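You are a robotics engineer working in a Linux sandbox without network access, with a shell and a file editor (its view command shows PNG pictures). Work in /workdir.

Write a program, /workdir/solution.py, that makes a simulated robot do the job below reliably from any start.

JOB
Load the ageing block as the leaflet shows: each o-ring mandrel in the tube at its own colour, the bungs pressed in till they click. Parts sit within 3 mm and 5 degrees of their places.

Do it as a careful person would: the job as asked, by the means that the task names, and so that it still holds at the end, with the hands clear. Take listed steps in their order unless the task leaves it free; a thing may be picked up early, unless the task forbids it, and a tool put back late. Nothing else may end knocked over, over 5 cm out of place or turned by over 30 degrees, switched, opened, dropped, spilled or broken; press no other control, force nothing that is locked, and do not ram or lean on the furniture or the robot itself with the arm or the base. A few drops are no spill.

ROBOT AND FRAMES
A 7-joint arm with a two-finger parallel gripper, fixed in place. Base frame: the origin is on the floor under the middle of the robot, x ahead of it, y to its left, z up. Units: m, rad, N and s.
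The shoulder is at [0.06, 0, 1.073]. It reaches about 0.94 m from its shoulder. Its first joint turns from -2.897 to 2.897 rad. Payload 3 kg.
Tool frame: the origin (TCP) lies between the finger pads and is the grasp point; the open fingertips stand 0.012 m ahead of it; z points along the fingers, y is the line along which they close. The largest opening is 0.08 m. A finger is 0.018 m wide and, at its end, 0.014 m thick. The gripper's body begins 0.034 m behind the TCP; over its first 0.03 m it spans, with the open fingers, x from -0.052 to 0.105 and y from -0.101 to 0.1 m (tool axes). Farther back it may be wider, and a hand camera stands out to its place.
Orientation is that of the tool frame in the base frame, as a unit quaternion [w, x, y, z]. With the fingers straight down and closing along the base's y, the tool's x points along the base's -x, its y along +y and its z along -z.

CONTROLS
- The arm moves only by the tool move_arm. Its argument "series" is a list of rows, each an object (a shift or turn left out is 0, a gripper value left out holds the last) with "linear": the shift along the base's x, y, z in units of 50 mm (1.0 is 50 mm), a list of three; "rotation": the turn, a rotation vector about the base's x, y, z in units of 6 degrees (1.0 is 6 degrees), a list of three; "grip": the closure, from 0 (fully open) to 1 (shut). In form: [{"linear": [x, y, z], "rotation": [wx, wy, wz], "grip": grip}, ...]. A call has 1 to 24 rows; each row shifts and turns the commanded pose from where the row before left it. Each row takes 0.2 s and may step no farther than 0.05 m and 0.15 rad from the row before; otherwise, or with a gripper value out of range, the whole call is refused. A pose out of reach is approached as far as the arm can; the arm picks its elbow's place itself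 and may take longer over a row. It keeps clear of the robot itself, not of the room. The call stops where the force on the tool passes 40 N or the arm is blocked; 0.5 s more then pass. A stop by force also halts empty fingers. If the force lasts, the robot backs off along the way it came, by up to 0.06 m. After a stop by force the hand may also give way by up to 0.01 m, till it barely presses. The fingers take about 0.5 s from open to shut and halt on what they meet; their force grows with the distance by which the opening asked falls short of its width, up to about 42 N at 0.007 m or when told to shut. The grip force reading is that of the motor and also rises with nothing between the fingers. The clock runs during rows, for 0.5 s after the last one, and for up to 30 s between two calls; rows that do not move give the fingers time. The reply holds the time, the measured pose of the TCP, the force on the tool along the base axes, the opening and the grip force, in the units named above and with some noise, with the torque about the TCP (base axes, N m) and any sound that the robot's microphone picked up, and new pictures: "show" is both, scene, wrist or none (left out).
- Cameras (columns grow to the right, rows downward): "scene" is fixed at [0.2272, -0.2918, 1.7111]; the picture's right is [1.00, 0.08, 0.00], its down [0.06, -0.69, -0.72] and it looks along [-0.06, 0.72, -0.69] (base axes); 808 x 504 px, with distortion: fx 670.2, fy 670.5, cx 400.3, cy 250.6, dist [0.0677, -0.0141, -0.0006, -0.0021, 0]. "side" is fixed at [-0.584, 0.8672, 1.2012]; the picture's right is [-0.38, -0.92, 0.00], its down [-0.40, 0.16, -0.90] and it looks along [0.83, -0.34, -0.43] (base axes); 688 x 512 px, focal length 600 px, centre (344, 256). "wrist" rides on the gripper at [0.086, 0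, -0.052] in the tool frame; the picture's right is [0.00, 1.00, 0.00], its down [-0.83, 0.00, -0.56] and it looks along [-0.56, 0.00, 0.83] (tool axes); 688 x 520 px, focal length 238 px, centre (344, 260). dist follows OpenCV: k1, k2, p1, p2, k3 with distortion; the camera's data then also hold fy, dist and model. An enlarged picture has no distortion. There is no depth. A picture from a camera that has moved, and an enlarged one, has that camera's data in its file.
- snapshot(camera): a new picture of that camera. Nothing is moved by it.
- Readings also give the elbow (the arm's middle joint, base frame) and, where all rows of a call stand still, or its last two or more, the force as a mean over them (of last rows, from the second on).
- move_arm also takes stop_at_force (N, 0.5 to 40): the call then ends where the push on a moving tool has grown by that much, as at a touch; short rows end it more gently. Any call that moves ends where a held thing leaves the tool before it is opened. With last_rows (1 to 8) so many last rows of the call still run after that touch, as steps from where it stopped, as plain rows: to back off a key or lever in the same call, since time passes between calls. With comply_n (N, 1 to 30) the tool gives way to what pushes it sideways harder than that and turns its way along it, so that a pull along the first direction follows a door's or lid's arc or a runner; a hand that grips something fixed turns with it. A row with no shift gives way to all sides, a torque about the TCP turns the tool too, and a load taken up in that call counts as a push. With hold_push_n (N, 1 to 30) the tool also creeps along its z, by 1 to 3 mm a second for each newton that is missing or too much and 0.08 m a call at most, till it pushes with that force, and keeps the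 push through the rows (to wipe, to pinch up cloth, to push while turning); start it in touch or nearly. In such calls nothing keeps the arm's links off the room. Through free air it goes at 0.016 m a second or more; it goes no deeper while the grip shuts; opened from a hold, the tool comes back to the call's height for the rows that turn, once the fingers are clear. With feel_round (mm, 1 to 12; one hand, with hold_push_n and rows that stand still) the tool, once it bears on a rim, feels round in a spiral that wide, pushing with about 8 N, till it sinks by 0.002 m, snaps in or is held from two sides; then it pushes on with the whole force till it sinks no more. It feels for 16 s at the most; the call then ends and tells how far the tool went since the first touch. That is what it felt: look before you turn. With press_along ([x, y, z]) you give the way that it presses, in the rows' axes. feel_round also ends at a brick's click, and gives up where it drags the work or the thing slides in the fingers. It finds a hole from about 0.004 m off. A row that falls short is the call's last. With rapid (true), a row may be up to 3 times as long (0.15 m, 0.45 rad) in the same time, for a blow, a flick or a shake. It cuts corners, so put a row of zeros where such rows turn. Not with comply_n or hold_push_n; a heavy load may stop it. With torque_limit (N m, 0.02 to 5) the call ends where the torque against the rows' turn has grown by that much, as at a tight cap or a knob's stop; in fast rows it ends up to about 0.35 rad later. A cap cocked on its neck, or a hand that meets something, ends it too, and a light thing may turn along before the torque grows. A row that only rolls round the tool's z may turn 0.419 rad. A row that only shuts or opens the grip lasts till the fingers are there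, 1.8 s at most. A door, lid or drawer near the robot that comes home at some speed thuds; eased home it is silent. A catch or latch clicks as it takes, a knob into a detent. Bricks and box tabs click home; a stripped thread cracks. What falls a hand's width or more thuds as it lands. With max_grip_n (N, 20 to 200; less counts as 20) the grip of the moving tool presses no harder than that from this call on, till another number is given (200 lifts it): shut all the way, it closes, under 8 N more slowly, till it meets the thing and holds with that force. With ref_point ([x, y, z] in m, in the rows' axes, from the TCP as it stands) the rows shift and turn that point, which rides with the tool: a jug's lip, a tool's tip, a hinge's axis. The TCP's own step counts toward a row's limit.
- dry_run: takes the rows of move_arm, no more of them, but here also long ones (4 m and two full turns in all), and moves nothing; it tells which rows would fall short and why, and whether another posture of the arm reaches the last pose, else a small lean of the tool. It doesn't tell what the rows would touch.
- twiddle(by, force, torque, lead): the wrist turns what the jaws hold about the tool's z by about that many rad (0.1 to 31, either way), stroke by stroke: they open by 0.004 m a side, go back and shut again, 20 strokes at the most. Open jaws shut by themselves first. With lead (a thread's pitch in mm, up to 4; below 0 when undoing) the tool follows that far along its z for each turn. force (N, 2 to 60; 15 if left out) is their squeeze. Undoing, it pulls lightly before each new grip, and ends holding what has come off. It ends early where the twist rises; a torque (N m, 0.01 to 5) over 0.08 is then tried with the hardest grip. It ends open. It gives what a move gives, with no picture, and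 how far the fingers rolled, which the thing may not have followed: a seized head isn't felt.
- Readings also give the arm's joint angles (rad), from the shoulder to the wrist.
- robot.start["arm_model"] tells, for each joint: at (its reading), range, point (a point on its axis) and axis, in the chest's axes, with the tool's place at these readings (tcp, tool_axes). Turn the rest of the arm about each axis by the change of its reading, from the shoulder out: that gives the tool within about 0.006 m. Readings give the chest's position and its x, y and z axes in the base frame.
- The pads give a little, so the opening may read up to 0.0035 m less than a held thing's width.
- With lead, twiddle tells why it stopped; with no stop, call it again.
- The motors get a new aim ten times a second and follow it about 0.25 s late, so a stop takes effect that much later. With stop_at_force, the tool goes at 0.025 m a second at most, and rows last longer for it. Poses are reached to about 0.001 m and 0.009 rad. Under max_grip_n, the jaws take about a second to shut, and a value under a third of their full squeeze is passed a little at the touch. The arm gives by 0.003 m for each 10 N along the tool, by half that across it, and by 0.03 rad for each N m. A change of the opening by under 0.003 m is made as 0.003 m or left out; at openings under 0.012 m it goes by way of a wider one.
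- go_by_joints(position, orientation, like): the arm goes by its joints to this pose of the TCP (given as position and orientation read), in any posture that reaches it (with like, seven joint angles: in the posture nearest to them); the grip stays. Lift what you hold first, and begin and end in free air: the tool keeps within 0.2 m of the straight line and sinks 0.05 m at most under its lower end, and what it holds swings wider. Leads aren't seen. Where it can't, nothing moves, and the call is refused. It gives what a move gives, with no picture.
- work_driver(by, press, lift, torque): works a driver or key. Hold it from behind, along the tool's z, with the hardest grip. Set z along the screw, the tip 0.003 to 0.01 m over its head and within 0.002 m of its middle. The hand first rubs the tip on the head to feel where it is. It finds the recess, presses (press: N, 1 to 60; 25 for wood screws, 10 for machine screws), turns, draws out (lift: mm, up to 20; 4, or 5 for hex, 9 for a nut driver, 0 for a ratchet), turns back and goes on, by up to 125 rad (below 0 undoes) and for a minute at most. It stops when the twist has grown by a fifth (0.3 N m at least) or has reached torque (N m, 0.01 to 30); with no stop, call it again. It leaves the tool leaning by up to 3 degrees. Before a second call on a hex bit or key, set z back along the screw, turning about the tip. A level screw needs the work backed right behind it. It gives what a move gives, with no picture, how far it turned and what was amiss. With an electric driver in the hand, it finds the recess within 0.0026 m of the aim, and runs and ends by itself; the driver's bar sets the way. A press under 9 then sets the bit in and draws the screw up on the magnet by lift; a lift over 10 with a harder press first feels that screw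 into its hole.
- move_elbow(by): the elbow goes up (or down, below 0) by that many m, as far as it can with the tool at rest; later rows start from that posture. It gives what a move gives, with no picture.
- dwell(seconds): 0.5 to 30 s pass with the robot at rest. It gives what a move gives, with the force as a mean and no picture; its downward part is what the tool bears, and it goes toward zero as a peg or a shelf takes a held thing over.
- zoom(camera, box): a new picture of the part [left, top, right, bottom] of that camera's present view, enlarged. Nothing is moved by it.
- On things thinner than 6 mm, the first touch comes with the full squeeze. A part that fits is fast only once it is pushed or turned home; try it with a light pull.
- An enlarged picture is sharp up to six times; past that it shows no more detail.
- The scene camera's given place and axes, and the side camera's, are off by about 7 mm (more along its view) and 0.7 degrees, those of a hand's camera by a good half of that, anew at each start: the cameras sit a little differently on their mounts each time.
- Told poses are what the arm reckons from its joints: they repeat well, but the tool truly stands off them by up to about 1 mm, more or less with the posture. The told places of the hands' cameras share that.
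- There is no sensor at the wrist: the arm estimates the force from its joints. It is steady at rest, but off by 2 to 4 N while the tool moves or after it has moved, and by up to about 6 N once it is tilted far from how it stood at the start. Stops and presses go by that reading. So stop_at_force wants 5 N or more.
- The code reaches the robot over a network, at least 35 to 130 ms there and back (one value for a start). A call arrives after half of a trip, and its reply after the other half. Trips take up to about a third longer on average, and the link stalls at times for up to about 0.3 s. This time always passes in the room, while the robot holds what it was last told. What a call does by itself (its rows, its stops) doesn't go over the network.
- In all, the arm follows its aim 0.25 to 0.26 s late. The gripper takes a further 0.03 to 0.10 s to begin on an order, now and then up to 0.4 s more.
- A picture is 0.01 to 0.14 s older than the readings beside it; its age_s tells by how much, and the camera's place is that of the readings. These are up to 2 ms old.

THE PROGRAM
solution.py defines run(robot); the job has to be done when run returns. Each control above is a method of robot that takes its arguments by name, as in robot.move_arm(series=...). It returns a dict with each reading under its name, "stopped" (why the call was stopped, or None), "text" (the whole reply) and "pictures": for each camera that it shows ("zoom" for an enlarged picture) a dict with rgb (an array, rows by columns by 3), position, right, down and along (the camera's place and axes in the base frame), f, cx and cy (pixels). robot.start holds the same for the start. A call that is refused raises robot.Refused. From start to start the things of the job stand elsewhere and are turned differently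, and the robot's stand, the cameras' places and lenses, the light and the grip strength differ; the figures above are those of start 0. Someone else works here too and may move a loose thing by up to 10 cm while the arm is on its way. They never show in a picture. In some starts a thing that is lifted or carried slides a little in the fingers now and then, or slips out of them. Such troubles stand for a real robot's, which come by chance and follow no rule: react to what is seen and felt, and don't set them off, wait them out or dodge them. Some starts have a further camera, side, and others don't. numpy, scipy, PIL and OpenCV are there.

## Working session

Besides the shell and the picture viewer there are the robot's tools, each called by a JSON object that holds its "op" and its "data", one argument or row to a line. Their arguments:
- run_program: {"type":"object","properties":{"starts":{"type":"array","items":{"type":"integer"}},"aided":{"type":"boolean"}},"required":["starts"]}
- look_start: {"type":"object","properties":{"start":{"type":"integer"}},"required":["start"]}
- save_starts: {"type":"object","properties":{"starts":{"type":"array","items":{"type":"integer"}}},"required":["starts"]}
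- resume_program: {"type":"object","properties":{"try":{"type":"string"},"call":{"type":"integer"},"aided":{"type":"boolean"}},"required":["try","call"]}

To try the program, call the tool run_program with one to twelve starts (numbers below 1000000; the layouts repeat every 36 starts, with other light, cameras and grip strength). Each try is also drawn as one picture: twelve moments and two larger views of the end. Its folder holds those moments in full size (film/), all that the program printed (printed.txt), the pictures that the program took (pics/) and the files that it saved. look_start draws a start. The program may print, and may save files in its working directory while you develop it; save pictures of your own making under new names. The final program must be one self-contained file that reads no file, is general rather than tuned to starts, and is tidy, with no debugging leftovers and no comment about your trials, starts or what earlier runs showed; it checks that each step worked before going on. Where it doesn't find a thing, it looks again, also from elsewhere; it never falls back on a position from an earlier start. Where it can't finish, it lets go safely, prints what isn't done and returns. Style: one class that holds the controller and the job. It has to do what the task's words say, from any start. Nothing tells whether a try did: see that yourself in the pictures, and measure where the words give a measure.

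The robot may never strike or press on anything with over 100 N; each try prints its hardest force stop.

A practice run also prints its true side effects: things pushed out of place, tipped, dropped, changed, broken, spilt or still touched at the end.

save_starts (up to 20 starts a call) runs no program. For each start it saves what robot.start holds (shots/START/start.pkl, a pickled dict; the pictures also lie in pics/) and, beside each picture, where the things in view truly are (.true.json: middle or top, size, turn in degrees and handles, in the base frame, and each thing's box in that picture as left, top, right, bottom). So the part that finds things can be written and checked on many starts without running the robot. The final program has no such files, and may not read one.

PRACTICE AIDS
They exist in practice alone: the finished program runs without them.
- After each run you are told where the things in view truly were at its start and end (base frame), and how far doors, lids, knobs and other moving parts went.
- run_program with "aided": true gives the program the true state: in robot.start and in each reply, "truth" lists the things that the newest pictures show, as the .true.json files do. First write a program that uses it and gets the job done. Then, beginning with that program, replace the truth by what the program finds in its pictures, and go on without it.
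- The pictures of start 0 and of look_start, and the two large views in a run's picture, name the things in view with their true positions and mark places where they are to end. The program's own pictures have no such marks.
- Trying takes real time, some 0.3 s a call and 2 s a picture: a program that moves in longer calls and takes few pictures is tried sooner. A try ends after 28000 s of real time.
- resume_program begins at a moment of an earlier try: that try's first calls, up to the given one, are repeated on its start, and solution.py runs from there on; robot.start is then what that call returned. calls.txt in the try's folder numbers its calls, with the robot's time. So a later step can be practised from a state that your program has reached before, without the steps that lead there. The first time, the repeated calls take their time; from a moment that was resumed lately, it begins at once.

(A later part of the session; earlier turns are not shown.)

```bash
cd /workdir && cat src/55_plan*
```

```text
def box_points(box, step, margin=0.0):
    """Points all over a box that is grown by a margin."""
    low, high = box.low - margin, box.high + margin
    points = lattice(*[np.linspace(a, b, int(np.ceil((b - a) / step)) + 1) for a, b in zip(low, high)])
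    return apply(box.pose, points[(np.isclose(points, low) | np.isclose(points, high)).any(1)])


@functools.cache
def hull_points(kind):
    """Points all round a part, in its own frame."""
    length = KINDS[kind].length
    rings = [[[0.0, 0.0, length]]]
    for height in np.linspace(0, length, int(length / (6 * MM)) + 2):
        row = round(height * 1e4) + 10
        radius = section(kind)[max(row - 25, 0): row + 25].any(0).nonzero()[0].max() * 1e-4 + 0.3 * MM
        rings.append(heading(np.arange(12) * 30 * DEG) * radius + UP * height)
    return np.concatenate(rings)


def height_over(box, floor):
    """How far boxes stay over a level."""
    middles = apply(box.pose, (box.low + box.high) / 2)
    return (middles[:, 2] - (box.high - box.low) / 2 @ np.abs(box.pose[2, :3])).min() - floor


def clearance(box, points):
    """How far boxes stay from the points, up to 30 mm; negative with one inside."""
    local = apply(np.linalg.inv(box.pose), points)
    local = local[((local > box.low.min(0) - 0.03) & (local < box.high.max(0) + 0.03)).all(1)][:, None]
    return np.maximum(box.low - local, local - box.high).max(-1).min(initial=0.03)


def stretch(tool):
    """How far the wrist is from the shoulder."""
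    offset = apply(tool, [0, 0, -WRIST_BEHIND]) - SHOULDER
    return np.hypot(offset @ tool[:3, 2], np.linalg.norm(np.cross(offset, tool[:3, 2])) - WRIST_ASIDE)


def wrist_turn(tool):
    """How far the camera is turned from the robot's side, within the range of the last joint."""
    return wrap(yaw_of(tool) - bearing(tool[:3, 3]) - np.mean(WRIST_RANGE)) + np.mean(WRIST_RANGE)


def facing(position, turn=0.0, lean=0.0):
    """The tool's pose at a position, with the camera turned that far from the robot's side."""
    return make_pose(position, tool_axes(bearing(position) + np.pi + turn, lean))


def pose_cost(tool, opening, obstacles, floor):
    """How awkward a pose is for the arm; infinite where it can't be reached or the hand doesn't fit."""
    turn = wrist_turn(tool)
    if not (WRIST_RANGE[0] < turn < WRIST_RANGE[1] and stretch(tool) < WRIST_REACH and tool[2, 2] < -0.45):
        return np.inf
    hand = hand_box(tool, opening)
    room = clearance(hand, obstacles)
    if min(room, height_over(hand, floor)) < 1 * MM:
        return np.inf
    return (6 * ramp(room, 12 * MM, 0) ** 2 + (turn / (150 * DEG)) ** 2 + 8 * (1 + tool[2, 2])
            + 1.5 * ramp(stretch(tool), WRIST_REACH - 0.04, WRIST_REACH)
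            + 4 * ramp(stretch(raised(tool, 0.06)), WRIST_NEAREST + 0.02, WRIST_NEAREST - 0.02))


def cheapest(options):
    """Those of the options, each beginning with its cost, that can be had at all, cheapest first."""
    return sorted((option for option in options if option[0] < np.inf), key=lambda option: option[0])


def off_floor(tool, floor):
    """The tool's pose, raised as far as needed for the fingertips to clear a level."""
    return raised(tool, max(0.0, 1.5 * MM - height_over(tip_box(tool, 0.0), floor)))


def grasps(part, lean, floor, tight=False):
    """The tool's poses that have a part's top end between the pads, with the tool leaning so far.

    In a tight place the fingers may also take a lying part elsewhere, less deep, askew, rolled or by its two ends.
    """
    model, axis, lying = KINDS[part.kind], part.pose[:3, 2], is_lying(part.pose)
    ways = [(15 * MM if tilt_of(part.pose) > 135 * DEG else model.hold, 0.0, 0.0, 0.0)]
    if tight and lying:
        ways = lattice(np.linspace(model.length + 3 * MM, 3 * MM, 7), np.array([0, 5, 9]) * MM,
                       np.array([0, 15, -15]) * DEG, np.array([0, 20, -20]) * DEG)
    tools = []
    for (hold, shallow, skew, roll), yaw in itertools.product(ways, np.arange(0, 360, 180 if lying else 10) * DEG):
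        axes = Rotation.from_rotvec(axis * roll).as_matrix() @ tool_axes(yaw_of(part.pose) + yaw + skew, lean)
        tips = np.abs(axis @ axes) @ [FINGER_WIDTH / 2, 0, FINGERTIP]
        tool = make_pose(axis_point(part, hold - FINGERTIP + tips) - axes[:, 2] * shallow, axes)
        tools.append(tool if shallow else off_floor(tool, floor))
    return tools + (end_grasps(part, lean, floor) if tight and lying else [])


def end_grasps(part, lean, floor):
    """The tool's poses that have a lying part's two ends between the fingertips."""
    tools = []
    for side, aside in itertools.product((-90 * DEG, 90 * DEG), np.array([0, 3, 5]) * MM * np.sign(lean)):
        yaw = yaw_of(part.pose) + side
        axes, tips = tool_axes(yaw, lean), middle_of(part) + heading(yaw) * aside - UP * 8 * MM
        tools.append(off_floor(make_pose(tips - axes[:, 2] * FINGERTIP, axes), floor))
    return tools


def width_between(tool, points):
    """How far the fingers have to be open to pass over the points of a part."""
    local = np.abs(apply(np.linalg.inv(tool), points) + [0, 0, FINGERTIP])
    return 2 * local[(local[:, 0] < FINGER_WIDTH / 2 + 1 * MM) & (local[:, 2] < 2 * FINGERTIP), 1].max(initial=0.0)


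def line(start, goal, step):
    """Poses along the straight way between two poses that are turned alike, or nearly."""
    shift, turn = goal[:3, 3] - start[:3, 3], Rotation.from_matrix(goal[:3, :3] @ start[:3, :3].T).as_rotvec()
    count = int(max(np.linalg.norm(shift) / step, np.linalg.norm(turn) / ROW_TURN)) + 1
    return list(shifted(start, start[:3, 3], np.arange(1, count + 1)[:, None] / count * np.r_[shift, turn]))


def arc(start, goal, step):
    """Poses along a way that swings round the robot and keeps the last joint within its range."""
    ends = np.array([[*polar(pose[:3, 3])[::-1], pose[2, 3], wrist_turn(pose)] for pose in (start, goal)])
    leans = [Rotation.from_matrix(facing(pose[:3, 3], wrist_turn(pose))[:3, :3].T @ pose[:3, :3]).as_rotvec()
             for pose in (start, goal)]
    change = ends[1] - ends[0]
    length = np.linalg.norm(change[:3] * [1, ends[:, 0].max(), 1])
    turn = np.hypot(change[1] + change[3], np.linalg.norm(leans[1] - leans[0]))
    poses = []
    for share in np.linspace(0, 1, int(max(length / step, turn / ROW_TURN)) + 2)[1:]:
        radius, angle, height, turn = ends[0] + share * change
        position = SHOULDER * [1, 1, 0] + heading(angle) * radius + UP * height
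        poses.append(facing(position, turn) @ make_pose([0, 0, 0], leans[0] + share * (leans[1] - leans[0])))
    return poses


def rows_along(start, poses):
    """The rows of move_arm that lead through the poses."""
    return [{"linear": ((pose[:3, 3] - last[:3, 3]) / (50 * MM)).tolist(),
             "rotation": (Rotation.from_matrix(pose[:3, :3] @ last[:3, :3].T).as_rotvec() / (6 * DEG)).tolist()}
            for last, pose in zip([start] + poses, poses)]
```

```bash
cd /workdir && sed -n 1,420p src/60_ctrl.py
```

```text
class BlockLoader:
    """Drives the arm and does the job. A step that goes wrong raises RuntimeError and is tried anew."""

    def __init__(self, robot):
        self.robot = robot
        self.snapped = False
        self.note(robot.start)
        self.camera_axes = make_view(robot.start["pictures"]["wrist"]).axes @ self.tool[:3, :3]
        self.mount = np.zeros(6)
        self.bench, self.bench_colour = USUAL_BENCH_HEIGHT, None
        self.block = self.leaflet = None
        self.holders, self.parts, self.bench_spots = {}, [], None
        self.held = self.grip = self.lost_at = None
        self.leads, self.dead_ends, self.doubted = [], [], []
        self.clicked = set()

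    # Moving

    def note(self, reply):
        """Takes over the readings of a reply."""
        w, x, y, z = reply["orientation"]
        self.tool = make_pose(reply["position"], Rotation.from_quat([x, y, z, w]).as_matrix())
        self.opening, self.joints = reply["grip_width"], reply["joint angles"]
        self.snapped |= any(sound in str(reply.get("heard")) for sound in ("snap", "click"))
        return reply

    def follow(self, poses, opening=None, from_row=0, **options):
        """Takes the tool through the poses; returns why it was stopped, if it was."""
        rows = rows_along(self.tool, poses)
        if opening is not None:
            rows[from_row]["grip"] = max(0.0, 1 - opening / FULL_OPENING)
        for first in range(0, len(rows), 24):
            stopped = self.note(self.robot.move_arm(series=rows[first: first + 24], **options))["stopped"]
            if self.held and ("left the tool" in str(stopped) or self.opening < 0.5 * KINDS[self.held.kind].width):
                kind, self.held, self.lost_at = self.held.kind, None, self.tool[:3, 3]
                raise RuntimeError(f"the {kind} slipped out of the fingers")
            if stopped:
                return stopped
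        return None

    def glide(self, poses, opening=None, from_row=0):
        """Moves through free air and comes to rest."""
        stopped = self.follow(poses + poses[-1:] * 2, opening, from_row)
        if stopped:
            raise RuntimeError(stopped)

    def settle(self, goal):
        """Goes straight to a nearby pose, and corrects what the arm falls short by."""
        for _ in range(3):
            self.glide(line(self.tool, goal, 10 * MM))
            if np.linalg.norm((self.tool - goal)[:2, 3]) < 0.6 * MM:
                break
        if np.linalg.norm((self.tool - goal)[:3, 3]) > 6 * MM:
            raise RuntimeError("the arm fell short")

    def rise(self, height):
        self.glide(line(self.tool, raised(self.tool, height), 12 * MM))

    def lower(self, depth, step):
        """Goes straight down till the tool touches something; returns whether it did."""
        return bool(self.follow(line(self.tool, raised(self.tool, -depth), step), stop_at_force=8))

    def lean_on(self, force):
        """Pushes straight down with a force for a moment, giving way to what pushes sideways."""
        self.follow([self.tool] * 6, hold_push_n=force, comply_n=2, press_along=[0, 0, -1])

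    def push(self, forces, further=0.0):
        """Pushes with one force after the other, and then some way further, till something clicks; then eases off."""
        for force in forces:
            if not self.snapped:
                self.lean_on(force)
        if further and not self.snapped:
            self.follow(line(self.tool, raised(self.tool, -further), 1 * MM) + [raised(self.tool, -further)] * 2)
        self.lean_on(5)
        self.rise(2.5 * MM)

    def set_fingers(self, opening):
        self.follow([self.tool], opening)

    def obstacles(self, without=()):
        """Points on everything that is known to stand on the bench."""
        groups = [np.zeros((0, 3))]
        if self.leaflet:
            groups += [box_points(self.leaflet, 15 * MM, 5 * MM), box_points(block_box(self.block), 9 * MM)]
        groups += [box_points(holder, 9 * MM, 1 * MM) for holder in self.holders.values()]
        groups += [apply(part.pose, hull_points(part.kind)) for part in self.parts
                   if not any(part is other for other in without)]
        return np.concatenate(groups)

    def travel(self, goal, opening=None):
        """Goes up, across at the least height at which the way is clear, and down to the goal."""
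        obstacles, opening = self.obstacles(), None if self.held else opening

        def is_clear(tool):
            boxes = [hand_box(tool, max(self.opening, opening or 0))]
            boxes += [part_box(self.held.kind, tool @ self.grip)] if self.held else []
            return all(min(clearance(box, obstacles), height_over(box, self.bench)) > 12 * MM for box in boxes)

        for height in max(self.tool[2, 3], goal[2, 3]) + np.arange(0, 0.4, 0.015):
            start, end = (raised(pose, height - pose[2, 3]) for pose in (self.tool, goal))
            if all(map(is_clear, arc(start, end, 10 * MM))):
                break
        rise = line(self.tool, start, 25 * MM) + [start]
        self.glide(rise + arc(start, end, ROW_SHIFT) + [end] + line(end, goal, 25 * MM), opening, len(rise))
        if abs(self.joints[2]) > 0.35 and abs(self.joints[1]) > 0.2:
            self.note(self.robot.move_elbow(by=0.1))

    def can_reach(self, poses):
        """Whether the arm can go to these poses, one after the other."""
        way = []
        for start, goal in zip([self.tool] + poses, poses):
            way += arc(start, goal, 0.15)[::-1][::6][::-1]
        return "every row is in reach" in self.robot.dry_run(series=rows_along(self.tool, way)[:24])["text"]

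    # Looking

    def view_of(self, picture):
        view = hand_view(picture, self.tool, self.opening, self.mount)
        if self.held and self.held.kind != "tube":
            view.screens = [part_box(self.held.kind, self.tool @ self.grip)]
        return view

    def look(self):
        return self.view_of(self.robot.snapshot(camera="wrist")["pictures"]["wrist"])

    def zoom(self, middle, radius):
        """An enlarged picture of what lies within a radius of a point."""
        picture = self.robot.start["pictures"]["wrist"]
        local = self.camera_axes @ (apply(np.linalg.inv(self.tool), middle) - CAMERA_MOUNT - self.mount[:3])
        size, scale = np.array(picture["rgb"].shape[1::-1]), picture["f"] / max(local[2], 0.02)
        half = min(scale * radius, size[1] / 2)
        pixel = np.clip([picture["cx"], picture["cy"]] + scale * local[:2], half, size - half)
        reply = self.robot.zoom(camera="wrist", box=[int(round(edge)) for edge in (*pixel - half, *pixel + half)])
        return self.view_of(reply["pictures"]["zoom"])

    def go_over(self, angle, radius):
        """Takes the hand high over the bench, to a bearing and distance from the shoulder."""
        position = SHOULDER * [1, 1, 0] + heading(angle) * np.clip(radius, 0.34, 0.74) + UP * (self.bench + OVERHEAD)
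        self.travel(facing(position), FULL_OPENING)

    def look_from(self, angle, radius):
        self.go_over(angle, radius)
        return self.look()

    def circle(self, point):
        """Takes the camera round a point over the block, close by; yields at each stop."""
        obstacles = self.obstacles()
        for turn in np.array([0, 65, -65]) * DEG:
            goals = [facing(point + UP * height, turn, lean * DEG) for height in (0.11, 0.15, 0.2) for lean in (5, 25)]
            goal = next((goal for goal in goals if pose_cost(goal, FULL_OPENING, obstacles, self.bench) < np.inf), None)
            if goal is not None:
                self.travel(goal, FULL_OPENING)
                yield

    def find_block(self, use_hints):
        """Looks where the fixed cameras suggest the block, then all round the robot, till enough views agree on it."""
        top = self.bench + BLOCK_SIZE[2]
        hints = [spot_block(make_view(picture), top) for picture in self.robot.start["pictures"].values()]
        finds = sorted((hint for hint in hints if use_hints and hint[0] > 0.4), key=lambda hint: -hint[0])
        places = [polar(pose[:3, 3]) for _, pose in finds]
        places += [(angle * DEG, 0.55) for angle in (20, 50, 80, 0, -25, -55, -85)]
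        for place in places:
            likeness, pose = spot_block(self.look_from(*place), top)
            if likeness > 0.2:
                finds.append((likeness, pose))
                if sum(share for share, other in finds if np.linalg.norm((pose - other)[:3, 3]) < 50 * MM
                       and pose[:3, 0] @ other[:3, 0] > np.cos(15 * DEG)) > 0.65:
                    self.block = pose
                    return
        raise RuntimeError("the block is nowhere to be seen")

    def tour(self, swing):
        """Views of the bench from a near and a far arc."""
        angle, radius = polar(self.block[:3, 3])
        near, far = np.clip(radius - 0.2, 0.36, 0.44), radius + 0.03
        side = 1 if bearing(self.tool[:3, 3]) > angle else -1
        return [self.look_from(angle + side * share * swing, distance)
                for distance, share in ((near, 1), (near, 0), (near, -1), (far, -0.8), (far, 0), (far, 0.8))]

    def calibrate_camera(self, wide_views):
        """Measures the block from several sides, and with that how the camera sits on the hand.

        Wide views, which have the block off their middle, tell how the camera is rolled.
        """
        middle, outward = self.block[:3, 3], heading(bearing(self.block[:3, 3]))
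        close_views = []
        for turn, lean, back, height in ((0, 0, 30, 170), (70, 0, 50, 150), (0, 25, 80, 150), (-70, 0, 50, 150),
                                         (0, -15, 30, 140)):
            goal = facing(middle - outward * back * MM + UP * height * MM, turn * DEG, lean * DEG)
            if pose_cost(goal, FULL_OPENING, self.obstacles(), self.bench) < np.inf:
                self.travel(goal)
                close_views.append(self.zoom(middle, 0.105))
        close, wide = (block_sightings(views, self.block) for views in (close_views, wide_views))
        if len(close) < 3:
            raise RuntimeError("the block can't be measured")
        views, poses = zip(*close, *wide)
        mount, block = calibrate(views, poses)
        supports = [edge_support(view, unhidden(view, block_edges(), block), block[None], 0.25 * MM) for view in views]
        if np.min(supports) < 0.5:
            raise RuntimeError("the views of the block don't agree")
        self.mount, self.block, self.bench = mount, block, block[2, 3] - BLOCK_SIZE[2]

    def loaded(self, kind=None, station=None):
        return [part for part in self.parts if part.station is not None
                and kind in (None, part.kind) and station in (None, part.station)]

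    def solids(self):
        return [block_box(self.block), *self.holders.values()]

    def block_bounds(self):
        """A box round the block with all that is in it."""
        box = block_box(self.block)
        box.high[2] = max([top_of(part)[2] - self.block[2, 3] for part in self.loaded()], default=0.0)
        return box

    def fit_loaded_block(self, view, pose, reach):
        """The block's pose near a given one, from what the parts in it leave to be seen."""
        move = pose @ np.linalg.inv(self.block)
        screens = [part_box(part.kind, move @ part.pose) for part in self.loaded() if part.kind != "tube"]
        view = Record(**{**vars(view), "screens": view.screens + screens})
        return fit_block(view, pose, reach, [station for station in range(4) if not self.loaded("tube", station)])

    def measure_block(self, view):
        """Follows the block, with what is in it, if it has been moved; returns whether the view shows it."""
        pose, support = self.fit_loaded_block(view, self.block, 4 * MM)
        if support < 0.55:
            likeness, spotted = spot_block(view, self.block[2, 3])
            if likeness > 0.2:
                pose, support = self.fit_loaded_block(view, spotted, 10 * MM)
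        if support < 0.55:
            return False
        for part in self.loaded():
            part.pose = pose @ np.linalg.inv(self.block) @ part.pose
        self.block = pose
        return True

    def read_bench(self, views):
        """Finds the leaflet, the holders and the standing parts in the views; notes leads to the other parts."""
        views = sorted(views, key=lambda view: np.linalg.norm(view.eye - self.block[:3, 3]))
        further = (self.look() for _ in self.circle(self.block[:3, 3] + UP * 0.06))
        if not any(map(self.measure_block, itertools.chain(views, further))):
            raise RuntimeError("the block is no longer to be seen")
        self.leaflet = spot_leaflet(views, self.bench_colour, self.block)
        screens = [self.block_bounds(), self.leaflet]
        chart = make_chart(views, self.bench_colour, self.block[:3, 3], 0.6, self.bench, screens)
        loose, self.parts = [part for part in self.parts if part.station is None], self.loaded()
        self.find_holders(chart)
        standing = [part for sort in self.missing() for part in self.spot_upright(chart, *sort)]
        standing += [confirm_part(views, part, 3 * MM) for part in loose if tilt_of(part.pose) > 10 * DEG]
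        self.adopt(part for part in standing
                   if part.score > SURE[part.kind].afar and not self.is_dead_end(middle_of(part)))
        fallen = [part for sort in self.missing() for part in spot_fallen(chart, *sort, self.is_free)]
        self.leads = sorted(standing + fallen, key=lambda part: -part.score / SURE[part.kind].close)

    def find_holders(self, chart):
        former, self.holders = self.holders, {}

        def may_stand(point):
            return self.is_in_area(point) and all(box_distance(box, point) > 25 * MM for box in self.holders.values())

        for kind in HOLDERS:
            holder = spot_holder(chart, kind, former.get(kind), may_stand) or former.get(kind)
            if holder:
                self.holders[kind] = holder

    def search(self):
        """Looks closely at the best leads, round where a part was lost and at the block, till no part is missing."""
        leads = (middle_of(lead) for lead in self.leads if (lead.kind, lead.colour) in self.missing()
                 and self.is_free(middle_of(lead)) and not self.is_dead_end(middle_of(lead)))
        lost = [] if self.lost_at is None else [self.lost_at]
        around = [point + heading(angle * DEG) * 0.13 for point in lost for angle in (0, 90, 180, 270)]
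        for place in itertools.chain(lost, itertools.islice(leads, 3), around, [self.block[:3, 3]]):
            if not self.missing():
                break
            self.dead_ends = [other for other in self.dead_ends if np.linalg.norm((other - place)[:2]) > 50 * MM]
            if not self.inspect(np.array([*place[:2], self.bench])):
                self.dead_ends.append(place)

    def is_dead_end(self, point):
        return any(np.linalg.norm((point - other)[:2]) < 25 * MM for other in self.dead_ends)

    def inspect(self, point):
        """Looks for missing parts in enlarged pictures of the bench round a point; returns whether it found one."""
        views, count, (angle, radius) = [], len(self.parts), polar(point)
        for aside, ahead in ((0.0, 0.06), (0.16, -0.04), (0.0, -0.14), (-0.16, -0.04)):
            self.go_over(angle + aside / radius, radius + ahead)
            views.append(self.zoom(point + UP * 20 * MM, 0.115))
            views[-1].screens += self.solids()
        for sort in self.missing():
            self.adopt(part for part in self.spot_closely(views, point, *sort) if part.score > SURE[part.kind].found)
        return len(self.parts) > count

    def spot_closely(self, views, point, kind, colour):
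        """The parts of a sort that close views suggest: upright, lying or leaning, on the bench or on top of things."""
        spot_lying = scan_lying if kind == "pipe" else spot_fallen
        chart = make_chart(views, self.bench_colour, point, 0.12, self.bench, [self.leaflet, self.block_bounds()])
        parts = self.spot_upright(chart, kind, colour) + spot_lying(chart, kind, colour, self.is_free)
        lying = sorted((part for part in parts if is_lying(part.pose)), key=lambda part: -part.score)
        for box in self.solids():
            for part in [part for part in lying if box_distance(box, middle_of(part)) < KINDS[kind].length / 2][:4:2]:
                parts += leaning(views, part, self.bench)
            if box_distance(box, point) < 0.12:
                chart = make_chart(views, self.bench_colour, point, 0.12, apply(box.pose, box.high)[2], [self.leaflet])
                parts += spot_lying(chart, kind, colour, lambda cell: box_distance(box, cell) < 1 * MM)
                parts += [part for part in spot_standing(chart, kind, colour)
                          if box_distance(box, part.pose[:3, 3]) < 1 * MM]
        parts = sorted((part for part in parts if self.is_free(middle_of(part))), key=lambda part: -part.score)[:12]
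        for part in parts:
            fit_in_space(views, part, self.floor_of(part))
        return parts

    def missing(self):
        """The sorts, each a kind and a colour, of which not all parts are known and at hand."""
        known = [(part.kind, part.colour) for part in self.parts + [self.held] * bool(self.held)
                 if not part.out_of_reach]
        sorts = [(kind, colour) for kind in KINDS for colour in (STATIONS if kind == "mandrel" else [None])]
        return [sort for sort in sorts if known.count(sort) < (1 if sort[1] else 4)]

    def spot_upright(self, chart, kind, colour):
        """The upright parts of a sort that a chart's views suggest. A pipe stands nowhere but in its holder."""
        parts = []
        if kind != "pipe":
            parts += [part for part in spot_standing(chart, kind, colour) if not self.floor_of(part)]
        if kind in self.holders:
            feet = apply(self.holders[kind].pose, holder_holes(kind, HOLDERS[kind].floor))
            parts += [confirm_part(chart.views, make_part(kind, make_pose(foot)), 4.5 * MM, self.bench + HOLDER_HEIGHT)
                      for foot in feet]
        return parts

    def is_in_area(self, point):
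        """Whether a point lies on the part of the bench where the work is; nothing is known of the room beyond."""
        spots, margin = (self.block[None, :3, 3], 0.5) if self.bench_spots is None else (self.bench_spots, 0.2)
        return np.linalg.norm((spots - point)[:, :2], axis=1).min() < margin

    def is_free(self, point):
        """Whether a point is in the work area, and no known part, the block or the leaflet is there."""
        return (self.is_in_area(point) and stretch(facing(point)) < WRIST_REACH + 0.17
                and min(box_distance(box, point) for box in (block_box(self.block), self.leaflet)) > 3 * MM
                and all(box_distance(part_box(part.kind, part.pose), point).min() > 3 * MM for part in self.parts))

    def adopt(self, candidates):
        """Adds the best of the candidates to the known parts, as long as such parts are missing."""
        for part in sorted(candidates, key=lambda part: -part.score):
            if (part.kind, part.colour) in self.missing() and self.is_free(middle_of(part)):
                self.parts.append(part)

    def forget(self, part):
        self.parts = [other for other in self.parts if other is not part]

    def floor_of(self, part):
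        """The height up to which a part is hidden in its holder; zero outside one."""
        holder = self.holders.get(part.kind)
        inside = holder and tilt_of(part.pose) < 10 * DEG and box_distance(holder, axis_point(part, 5 * MM)) < 1 * MM
        return self.bench + HOLDER_HEIGHT if inside else 0.0

    def get_bearings(self, attempt):
        """Finds the block, calibrates the camera on it and maps the bench."""
        self.find_block(use_hints=attempt < 2)
        views = self.tour((30 + 8 * attempt) * DEG)
        self.bench_colour = bench_colour(views, self.block)
        self.leaflet = spot_leaflet(views, self.bench_colour, self.block)
        self.calibrate_camera(views)
        for view in views:
            aim_view(view, self.mount)
        self.read_bench(views)
        self.search()
        feet = np.array([[*pose[:2, 3], self.bench] for pose in [self.block] + [part.pose for part in self.parts]])
        self.bench_spots = (feet[:, None] + feet).reshape(-1, 3) / 2

    def check_bench(self, view):
        """Raises where the view shows bare bench in the place of a known thing, once for each place."""
        bare = shade_map(view, self.bench_colour, "bench") * open_pixels(view, [self.block_bounds(), self.leaflet])
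        middle = lattice(*[[-10 * MM, 10 * MM]] * 2, [HOLDER_HEIGHT])
        things = [(f"{kind} holder", apply(box.pose, middle)) for kind, box in self.holders.items()]
        things += [(part.kind, apply(part.pose, KINDS[part.kind].body[:, None] * UP)) for part in self.parts
                   if part.station is None and part.kind != "pipe"]
        for name, points in things:
            if (np.linalg.norm(points[0] - view.eye) < 0.4 and sample(bare, project(view, points)).mean() > 0.6
                    and all(np.linalg.norm(points[0] - other) > 10 * MM for other in self.doubted)):
                self.doubted.append(points[0])
                raise RuntimeError(f"a {name} isn't where it was")

    def measure(self, part, reach, share):
        """Measures a part from close by; returns whether it has at least that share of its usual edge support."""
        view = self.zoom(middle_of(part), KINDS[part.kind].length / 2 + 20 * MM)
        if part.station is None:
            view.screens = self.solids()
            pose, support = fit_resting(view, part, reach, self.floor_of(part), 0.7 * MM)
        else:
            pose, support = fit_seated(view, part, self.block, 0.9 * MM)
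        if support < share * SURE[part.kind].close:
            return False
        part.pose = pose
        return True

    def zoom_on_seat(self, kind, station):
        return self.zoom(self.seat(kind, station) + UP * (KINDS[kind].length - 20 * MM), 45 * MM)

    def is_seated(self, view, kind, station):
        """Whether a view shows a part in its place; if so it is taken as loaded.

        A bung counts as soon as it stands in the tube's mouth, but is home only once it has clicked.
        """
        model, proud = KINDS[kind], 6 * MM * (kind == "bung" and station not in self.clicked)
        part = make_part(kind, make_pose(self.seat(kind, station) + UP * proud), colour_for(kind, station))
        pose, support = fit_seated(view, part, self.block, 2 * MM + proud)
        offset = (pose - part.pose)[:3, 3]
        if support < SURE[kind].seated or np.hypot(*offset[:2]) > 6 * MM or abs(offset[2]) > 3 * MM + proud:
            return False
        part.pose = make_pose([*apply(pose, UP * model.length)[:2], (pose if proud else part.pose)[2, 3]])
        part.station, part.home = station, not proud
        self.parts.append(part)
        return True

    def is_at_station(self, kind, station):
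        """Looks from several sides whether a part is in a station, be it askew; if so it is taken as loaded."""
        views = []
        for part in self.loaded(kind, station):
            self.forget(part)
        for _ in self.circle(self.seat("bung", station)):
```

```bash
cd /workdir && sed -n 420,800p src/60_ctrl.py
```

```text
        for _ in self.circle(self.seat("bung", station)):
            self.measure_block(self.look())
            views.append(self.zoom_on_seat(kind, station))
            if self.is_seated(views[-1], kind, station):
                return True
        if not KINDS[kind].askew:
            return False
        part = spot_askew(views, kind, station, self.opening_for(kind, station))
        if part.score > SURE[kind].found and not self.is_dead_end(middle_of(part)):
            self.parts.append(part)
        return bool(self.loaded(kind, station))

    # Planning

    def seat(self, kind, station):
        """Where a part's foot belongs."""
        return apply(self.block, [STATION_X[station], HOLE_Y, KINDS[kind].seat])

    def opening_for(self, kind, station):
        """The middle of the rim that a part's foot has to pass."""
        return apply(self.block, [STATION_X[station], HOLE_Y, KINDS[kind].entry])

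    def release_pose(self, kind, station, grip, yaw):
        """The tool's pose when it lets go: at the seat, or as near as the fingers may come to the tube."""
        tool = make_pose(self.seat(kind, station), UP * yaw) @ np.linalg.inv(grip)
        if kind == "mandrel":
            rim = self.block[2, 3] + KINDS[kind].entry
            tool = raised(tool, 2.5 * MM - height_over(tip_box(tool, KINDS[kind].width), rim))
        return tool

    def placings(self, kind, station, grip):
        """The tool's poses for setting a part in, with their costs, cheapest first. A bung wants room to twist."""
        obstacles = self.obstacles(self.loaded(station=station))
        tools = [self.release_pose(kind, station, grip, yaw) for yaw in np.arange(0, 360, 10) * DEG]
        costs = np.array([pose_cost(tool, KINDS[kind].width + RELEASE_GAP, obstacles, self.bench)
                          + (tool[:3, 1] @ self.block[:3, 1]) ** 4 for tool in tools])
        if kind == "bung":
            room = sum(np.cumprod([np.roll(costs, side * step) < np.inf for step in range(1, 10)], axis=0).sum(0)
                       for side in (-1, 1))
            costs += np.maximum(10 - room, 0)
        return cheapest(zip(costs, tools))

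    def parkings(self, kind, grip, obstacles):
        """The tool's poses for putting a part down on open bench, best of all upright, and its poses after that."""
        model, options, spots = KINDS[kind], [], self.bench_spots
        opening, low = model.width + GRASP_GAP, obstacles[obstacles[:, 2] < self.bench + 0.1]
        room = np.array([np.linalg.norm((low - spot)[:, :2], axis=1).min() - abs(polar(spot)[1] - 0.48) / 4
                         for spot in spots])
        for _ in range(3):
            spot = spots[room.argmax()]
            room[np.linalg.norm(spots - spot, axis=1) < 50 * MM] = -1
            for tilt, side, yaw in itertools.product((*model.rights, 90, 105), (-1, 1), np.arange(0, 360, 20) * DEG):
                pose = rest_pose(kind, spot, side * tilt * DEG, yaw)
                tool = pose @ np.linalg.inv(grip)
                fall = max(0.0, 3 * MM - height_over(hand_box(tool, model.width), self.bench))
                if fall > (4 if tilt < 90 else 15) * MM or clearance(part_box(kind, pose), obstacles) < 10 * MM:
                    continue
                cost = pose_cost(raised(tool, fall), opening, obstacles, self.bench) + tilt / 10 + fall * 200
                rest = rest_pose(kind, spot, side * model.falls[0] * DEG * (tilt >= 90), yaw)
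                if tilt >= 90 and cost < np.inf:
                    cost += 5 + min(pose_cost(regrasp, opening, obstacles, self.bench)
                                    for regrasp in grasps(make_part(kind, rest), -45 * DEG, self.bench)
                                    if regrasp[:3, 2] @ rest[:3, 2] < 0)
                options.append((cost, raised(tool, fall), rest))
        return cheapest(options)

    def choose_grasp(self, kind, station):
        """The part to take next for a station, the tool's pose in that part's frame, and the fingers' opening.

        A fallen part that can't go straight to the station is taken so that it can be put down better.
        """
        candidates = [part for part in self.parts
                      if (part.kind, part.colour, part.station) == (kind, colour_for(kind, station), None)]
        if not candidates:
            raise RuntimeError(f"no {kind} is to be seen")
        for goal, tight in ((station, False), (None, False), (None, True)):
            options = []
            for lean, least_to_come in zip(LEANS, [*16 * (1 - np.cos(LEANS[1:])), np.inf]):
                options = cheapest(options + self.grasp_options(candidates, lean, goal, tight))
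                best = [option for option in options if option[0] < least_to_come]
                for _, part, tool, opening, release in best[:3] + best[3:60:4]:
                    if self.can_reach([raised(tool, 0.05), tool, raised(release, 0.08), release]):
                        return part, np.linalg.inv(part.pose) @ tool, opening
                options = options[len(best):]
        for part in candidates:
            part.out_of_reach = True
        raise RuntimeError(f"no {kind} can be reached")

    def grasp_options(self, candidates, lean, station, tight):
        """Grasps with this lean that lead to the station or, without one, to the bench.

        Each has its cost, the part, the tool's pose, the fingers' opening and the pose for letting go.
        """
        options, ends = [], {}
        for part in candidates:
            obstacles, itself = self.obstacles([part]), apply(part.pose, hull_points(part.kind))
            fitting = []
            for tool in grasps(part, lean, self.bench, tight):
                opening = width_between(tool, itself) + (TIGHT_GAP if tight else GRASP_GAP)
                if clearance(hand_box(tool, FULL_OPENING), itself) > 3 * MM:
                    fitting.append((pose_cost(tool, opening, obstacles, self.bench), tool, opening))
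            for cost, tool, opening in cheapest(fitting)[: 3 if station is None else None]:
                grip = between_pads(np.linalg.inv(tool) @ part.pose)
                key = tuple(grip.round(2).flat)
                if key not in ends:
                    ends[key] = (self.parkings(part.kind, grip, obstacles) if station is None
                                 else self.placings(part.kind, station, grip))
                options += [(cost + end[0], part, tool, opening, end[1]) for end in ends[key][:1]]
        return options

    # Handling

    def pick(self, part, hold, opening):
        """Takes a part with the tool at the pose `hold` in the part's frame, coming with the fingers that far open."""
        model = KINDS[part.kind]

        def grasp():
            return off_floor(part.pose @ hold, self.bench)

        top = apply(part.pose, hull_points(part.kind))[:, 2].max()
        above = 28 * MM - height_over(tip_box(grasp(), model.width), top)
        self.travel(raised(grasp(), above), opening)
        self.check_bench(self.look())
        if not self.measure(part, 8 * MM, 0.85 if is_lying(part.pose) or part.station is not None else 1.0):
            self.lost_at = middle_of(part)
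            self.dead_ends.append(self.lost_at)
            raise RuntimeError(f"the {part.kind} isn't where it was")
        self.settle(raised(grasp(), above - 20 * MM))
        if self.lower(self.tool[2, 3] - grasp()[2, 3], 5 * MM) and self.tool[2, 3] > grasp()[2, 3] + 2 * MM:
            raise RuntimeError(f"the fingers met something on the way to the {part.kind}")
        self.settle(grasp())
        if self.measure(part, 3 * MM, 0.8) and np.linalg.norm((self.tool - grasp())[:2, 3]) > 1.2 * MM:
            self.settle(grasp())
        grip = np.linalg.inv(self.tool) @ part.pose
        self.set_fingers(0.0)
        if not 0.65 * model.width < self.opening < max(2 * model.radius + 2 * MM, opening - 3 * MM):
            self.set_fingers(opening)
            raise RuntimeError(f"the fingers didn't close on the {part.kind}")
        self.forget(part)
        part.station, part.out_of_reach = None, False
        self.held, self.grip, self.snapped = part, between_pads(grip), False

    def put_down(self):
        """Puts the held part back where it stood or, if it was picked up lying, down on open bench."""
        part, model = self.held, KINDS[self.held.kind]
        for _ in range(3):
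            back = [(part.pose @ np.linalg.inv(self.grip), part.pose)]
            others = [option[1:] for option in self.parkings(part.kind, self.grip, self.obstacles())[:20]]
            options = back + others if tilt_of(part.pose) < 5 * DEG else others + back
            reached = (option for option in options if self.can_reach([raised(option[0], 0.05), option[0]]))
            release, rest = next(reached, back[0])
            pose = release @ self.grip
            self.travel(raised(release, 40 * MM))
            self.sight(self.tool[:3, 3])
            if np.abs(release @ self.grip - pose)[:3, 2].max() < 8 * DEG:
                break
        release = pose @ np.linalg.inv(self.grip)
        release = raised(release, max(0.0, 2 * MM - height_over(hand_box(release, model.width), self.bench)))
        self.settle(raised(release, 25 * MM))
        self.lower(25 * MM, 2.5 * MM)
        self.held, part.pose = None, rest
        self.set_fingers(self.opening + GRASP_GAP)
        self.parts.append(part)
        self.rise(model.length + 30 * MM)

    def fetch(self, kind, station):
        """Gets a part into the fingers so that it can be set into the station."""
        for _ in range(4):
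            self.pick(*self.choose_grasp(kind, station))
            if self.placings(kind, station, self.grip):
                return
            self.put_down()
        raise RuntimeError(f"the {kind} can't be held so that it goes in")

    def sight(self, point):
        """Measures how the part sits in the fingers, in a picture that also shows a point; returns that view."""
        ends = np.vstack([apply(self.tool @ self.grip, [[0, 0, 0], UP * KINDS[self.held.kind].length]), point])
        middle = (ends.min(0) + ends.max(0)) / 2
        view = self.zoom(middle, np.linalg.norm(ends - middle, axis=1).max() + 20 * MM)
        screens, view.screens = view.screens, []
        self.grip = follow_grip(view, self.held, self.grip)
        view.screens = [part_box(self.held.kind, self.tool @ self.grip) for _ in screens]
        return view

    def find_entry(self, station):
        """The middle of the opening that the held part goes into, or None where that isn't in its place."""
        kind = self.held.kind
        entry = self.opening_for(kind, station)
        view = self.sight(entry)
        if kind == "tube":
            pose, support = self.fit_loaded_block(view, self.block, 3 * MM)
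            found, sure = apply(pose, [STATION_X[station], HOLE_Y, 0]), 0.5
        else:
            under = self.loaded("bung" if kind == "pipe" else "tube", station)[0]
            pose, support = fit_seated(view, under, self.block)
            found, sure = apply(pose, UP * KINDS[under.kind].length), SURE[under.kind].seated
        return found if support > sure and np.linalg.norm((found - entry)[:2]) < 4.5 * MM else None

    def approach(self, station):
        """Carries the held part over its station; returns the middle of the opening that it goes into."""
        kind, model = self.held.kind, KINDS[self.held.kind]
        for attempt in range(4):
            tools = [tool for _, tool in self.placings(kind, station, self.grip)]
            release = next((tool for tool in tools[3 * attempt // 2:] or tools if self.can_reach([tool])), None)
            if release is None:
                raise RuntimeError(f"there is no room for the hand at the {STATIONS[station]} station")
            planned = (release @ self.grip)[:3, 3]
            self.travel(raised(release, self.block[2, 3] + model.entry + 28 * MM - planned[2]))
            self.measure_block(self.look())
            if np.linalg.norm((self.seat(kind, station) - planned)[:2]) < 5 * MM:
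                entry = self.find_entry(station)
                if entry is not None and tilt_of(release @ self.grip) < ASKEW:
                    return entry
        raise RuntimeError(f"the {STATIONS[station]} station isn't where it was")

    def over_seat(self, station):
        """Where the held part's foot is, from its seat."""
        return (self.tool @ self.grip)[:3, 3] - self.seat(self.held.kind, station)

    def is_in(self, station):
        """Whether the held part is upright, and its foot has passed the opening that it goes into."""
        model, offset = KINDS[self.held.kind], self.over_seat(station)
        return (np.hypot(*offset[:2]) < 8 * MM and offset[2] < model.entry - model.seat - 1.8 * MM
                and tilt_of(self.tool @ self.grip) < ASKEW)

    def insert(self, station):
        """Lowers the held part into its station, trying a little aside where it catches on the rim."""
        kind, entry = self.held.kind, self.approach(station)
        for nudge in NUDGES:
            self.glide(line(self.tool, plumb(self.tool, self.grip, entry + UP * 7 * MM), 10 * MM))
            self.sight(entry)
            yaw = yaw_of(self.tool @ self.grip)
            self.settle(plumb(self.tool, self.grip, apply(make_pose(entry, UP * yaw), [*nudge, 5 * MM])))
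            release = self.release_pose(kind, station, self.grip, yaw)[2, 3]
            self.lower(self.tool[2, 3] - release + {"mandrel": 0.0, "bung": -TWIST_HEIGHT}.get(kind, 3 * MM), 2.5 * MM)
            if kind == "bung" and not self.is_in(station):
                self.push([8])
            if self.is_in(station) if kind == "bung" else self.tool[2, 3] - release < 3 * MM:
                return
            self.rise(max(entry[2] + 7 * MM - (self.tool @ self.grip)[2, 3], 5 * MM))
        raise RuntimeError(f"the {kind} won't go in")

    def press(self, station):
        """Twists the held bung in the tube's mouth and pushes it, with a new grip each time, till it clicks."""
        start, obstacles = raised(self.tool, -self.over_seat(station)[2]), self.obstacles(self.loaded(station=station))
        opening = KINDS["bung"].width + RELEASE_GAP

        def twisted(angle, height=0.0):
            return raised(shifted(start, (start @ self.grip)[:3, 3], turn_about(UP, angle)[None])[0], height)

        def room(side):
            fits = [pose_cost(twisted(side * angle), opening, obstacles, self.bench) < np.inf
                    for angle in np.arange(5 * DEG, TWIST + 1 * DEG, 5 * DEG)]
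            angle = side * np.cumprod(fits).sum() * 5 * DEG
            while abs(angle) > 10 * DEG and not self.can_reach([twisted(angle)]):
                angle *= 0.7
            return angle

        def turn(begin, end, height):
            angles = np.linspace(begin, end, int(abs(end - begin) / ROW_TURN) + 2)
            self.glide([twisted(angle, height) for angle in angles])

        back, forth = sorted((room(-1), room(1)), key=abs)
        back = np.clip(back, forth - TWIST, forth + TWIST)
        for count, (forces, further) in enumerate(PUSHES):
            if self.snapped:
                return
            if count:
                self.set_fingers(opening)
                turn(forth, back, self.over_seat(station)[2])
                self.set_fingers(0.0)
            turn(back if count else 0.0, forth, TWIST_HEIGHT)
            self.push(forces, further)
            if not self.snapped:
                self.check_upright()

    def check_upright(self):
        """Draws the held bung out of the tube again if the push has tipped it in the fingers."""
        grip = self.grip
        self.sight(self.tool[:3, 3])
        if tilt_of(self.tool @ self.grip) > ASKEW:
            self.rise(20 * MM)
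            raise RuntimeError("the bung tipped in the tube's mouth")
        self.grip = grip

    def regrip(self, part):
        """Takes hold of a part that is in a station but not home, if it can be with the pads along its tilt."""
        obstacles = self.obstacles(self.loaded(station=part.station))
        itself, options = apply(part.pose, hull_points(part.kind)), []
        for tool in [tool for lean in LEANS[:5] for tool in grasps(part, lean, self.bench)]:
            opening = width_between(tool, itself) + GRASP_GAP
            skew = 30 * (tool[:3, 1] @ part.pose[:3, 2]) ** 2
            options.append((pose_cost(tool, opening, obstacles, self.bench) + skew, tool, opening))
        for _, tool, opening in cheapest(options)[:20]:
            if self.can_reach([tool]):
                self.pick(part, np.linalg.inv(part.pose) @ tool, opening)
                return
        raise RuntimeError(f"the {part.kind} can't be reached")

    def let_go(self, station):
        """Opens the fingers, draws them off and checks that the part sits in its place."""
        kind, self.held = self.held.kind, None
        if kind == "bung" and self.snapped:
            self.clicked.add(station)
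        self.set_fingers(KINDS[kind].width + RELEASE_GAP)
        top = self.block[2, 3] + max(KINDS[kind].entry, KINDS[kind].seat + KINDS[kind].length)
        self.rise(top + 45 * MM - self.tool[2, 3])
        if not self.is_seated(self.zoom_on_seat(kind, station), kind, station):
            raise RuntimeError(f"the {kind} isn't seen in its place")

    # The job

    def is_done(self, kind, station):
        return any(part.home for part in self.loaded(kind, station))

    def recover(self, kind, station, attempt):
        """After a setback: looks into the station and maps the bench anew, every other time with an empty hand.

        Where searching goes on in vain, the best leads are once taken on trust; picking checks them from close by.
        """
        if self.held and (self.is_in(station) or attempt % 2 == 0):
            self.free_hand(attempt, station)
        if not self.held and self.is_at_station(kind, station):
            return
        self.read_bench(self.tour((24 + 6 * (attempt % 3)) * DEG))
        self.search()
        if attempt == 3:
            self.adopt(lead for lead in self.leads if lead.score > 0.8 * SURE[lead.kind].afar)

    def load(self, attempt, kind, station):
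        """Sets one part into a station."""
        if attempt:
            self.recover(kind, station, attempt)
        if self.is_done(kind, station):
            return
        if self.loaded(kind, station):
            self.regrip(self.loaded(kind, station)[0])
        elif not self.held:
            self.fetch(kind, station)
        if kind != "bung" or not self.is_in(station):
            self.insert(station)
        if kind == "bung":
            self.press(station)
        self.let_go(station)
        if not self.is_done(kind, station):
            raise RuntimeError("the bung didn't click")

    def free_hand(self, attempt, station):
        if self.held and self.is_in(station):
            self.let_go(station)
        elif self.held:
            self.put_down()

    def withdraw(self, attempt):
        self.go_over(bearing(self.tool[:3, 3]), 0.45 - 0.05 * attempt)

    def persist(self, tries, step, *arguments):
        """Tries a step, which is told the attempt's number, till it works; returns whether it did."""
        for attempt in range(tries):
            try:
                step(attempt, *arguments)
                return True
            except (RuntimeError, ValueError, self.robot.Refused) as trouble:
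                print(f"Setback: {trouble}.")
        return False

    def do_job(self):
        """Works through the leaflet's steps; a station whose step can't be done is left as it is from then on."""
        undone = {}
        if self.persist(4, self.get_bearings):
            for kind, station in itertools.product(KINDS, range(4)):
                if station not in undone and (self.held or not self.persist(7, self.load, kind, station)):
                    undone[station] = kind
                    self.persist(3, self.free_hand, station)
        else:
            undone = dict.fromkeys(range(4), "tube")
        self.persist(3, self.withdraw)
        for station, kind in undone.items():
            print(f"Not done: the {STATIONS[station]} station, from its {kind} on.")
```

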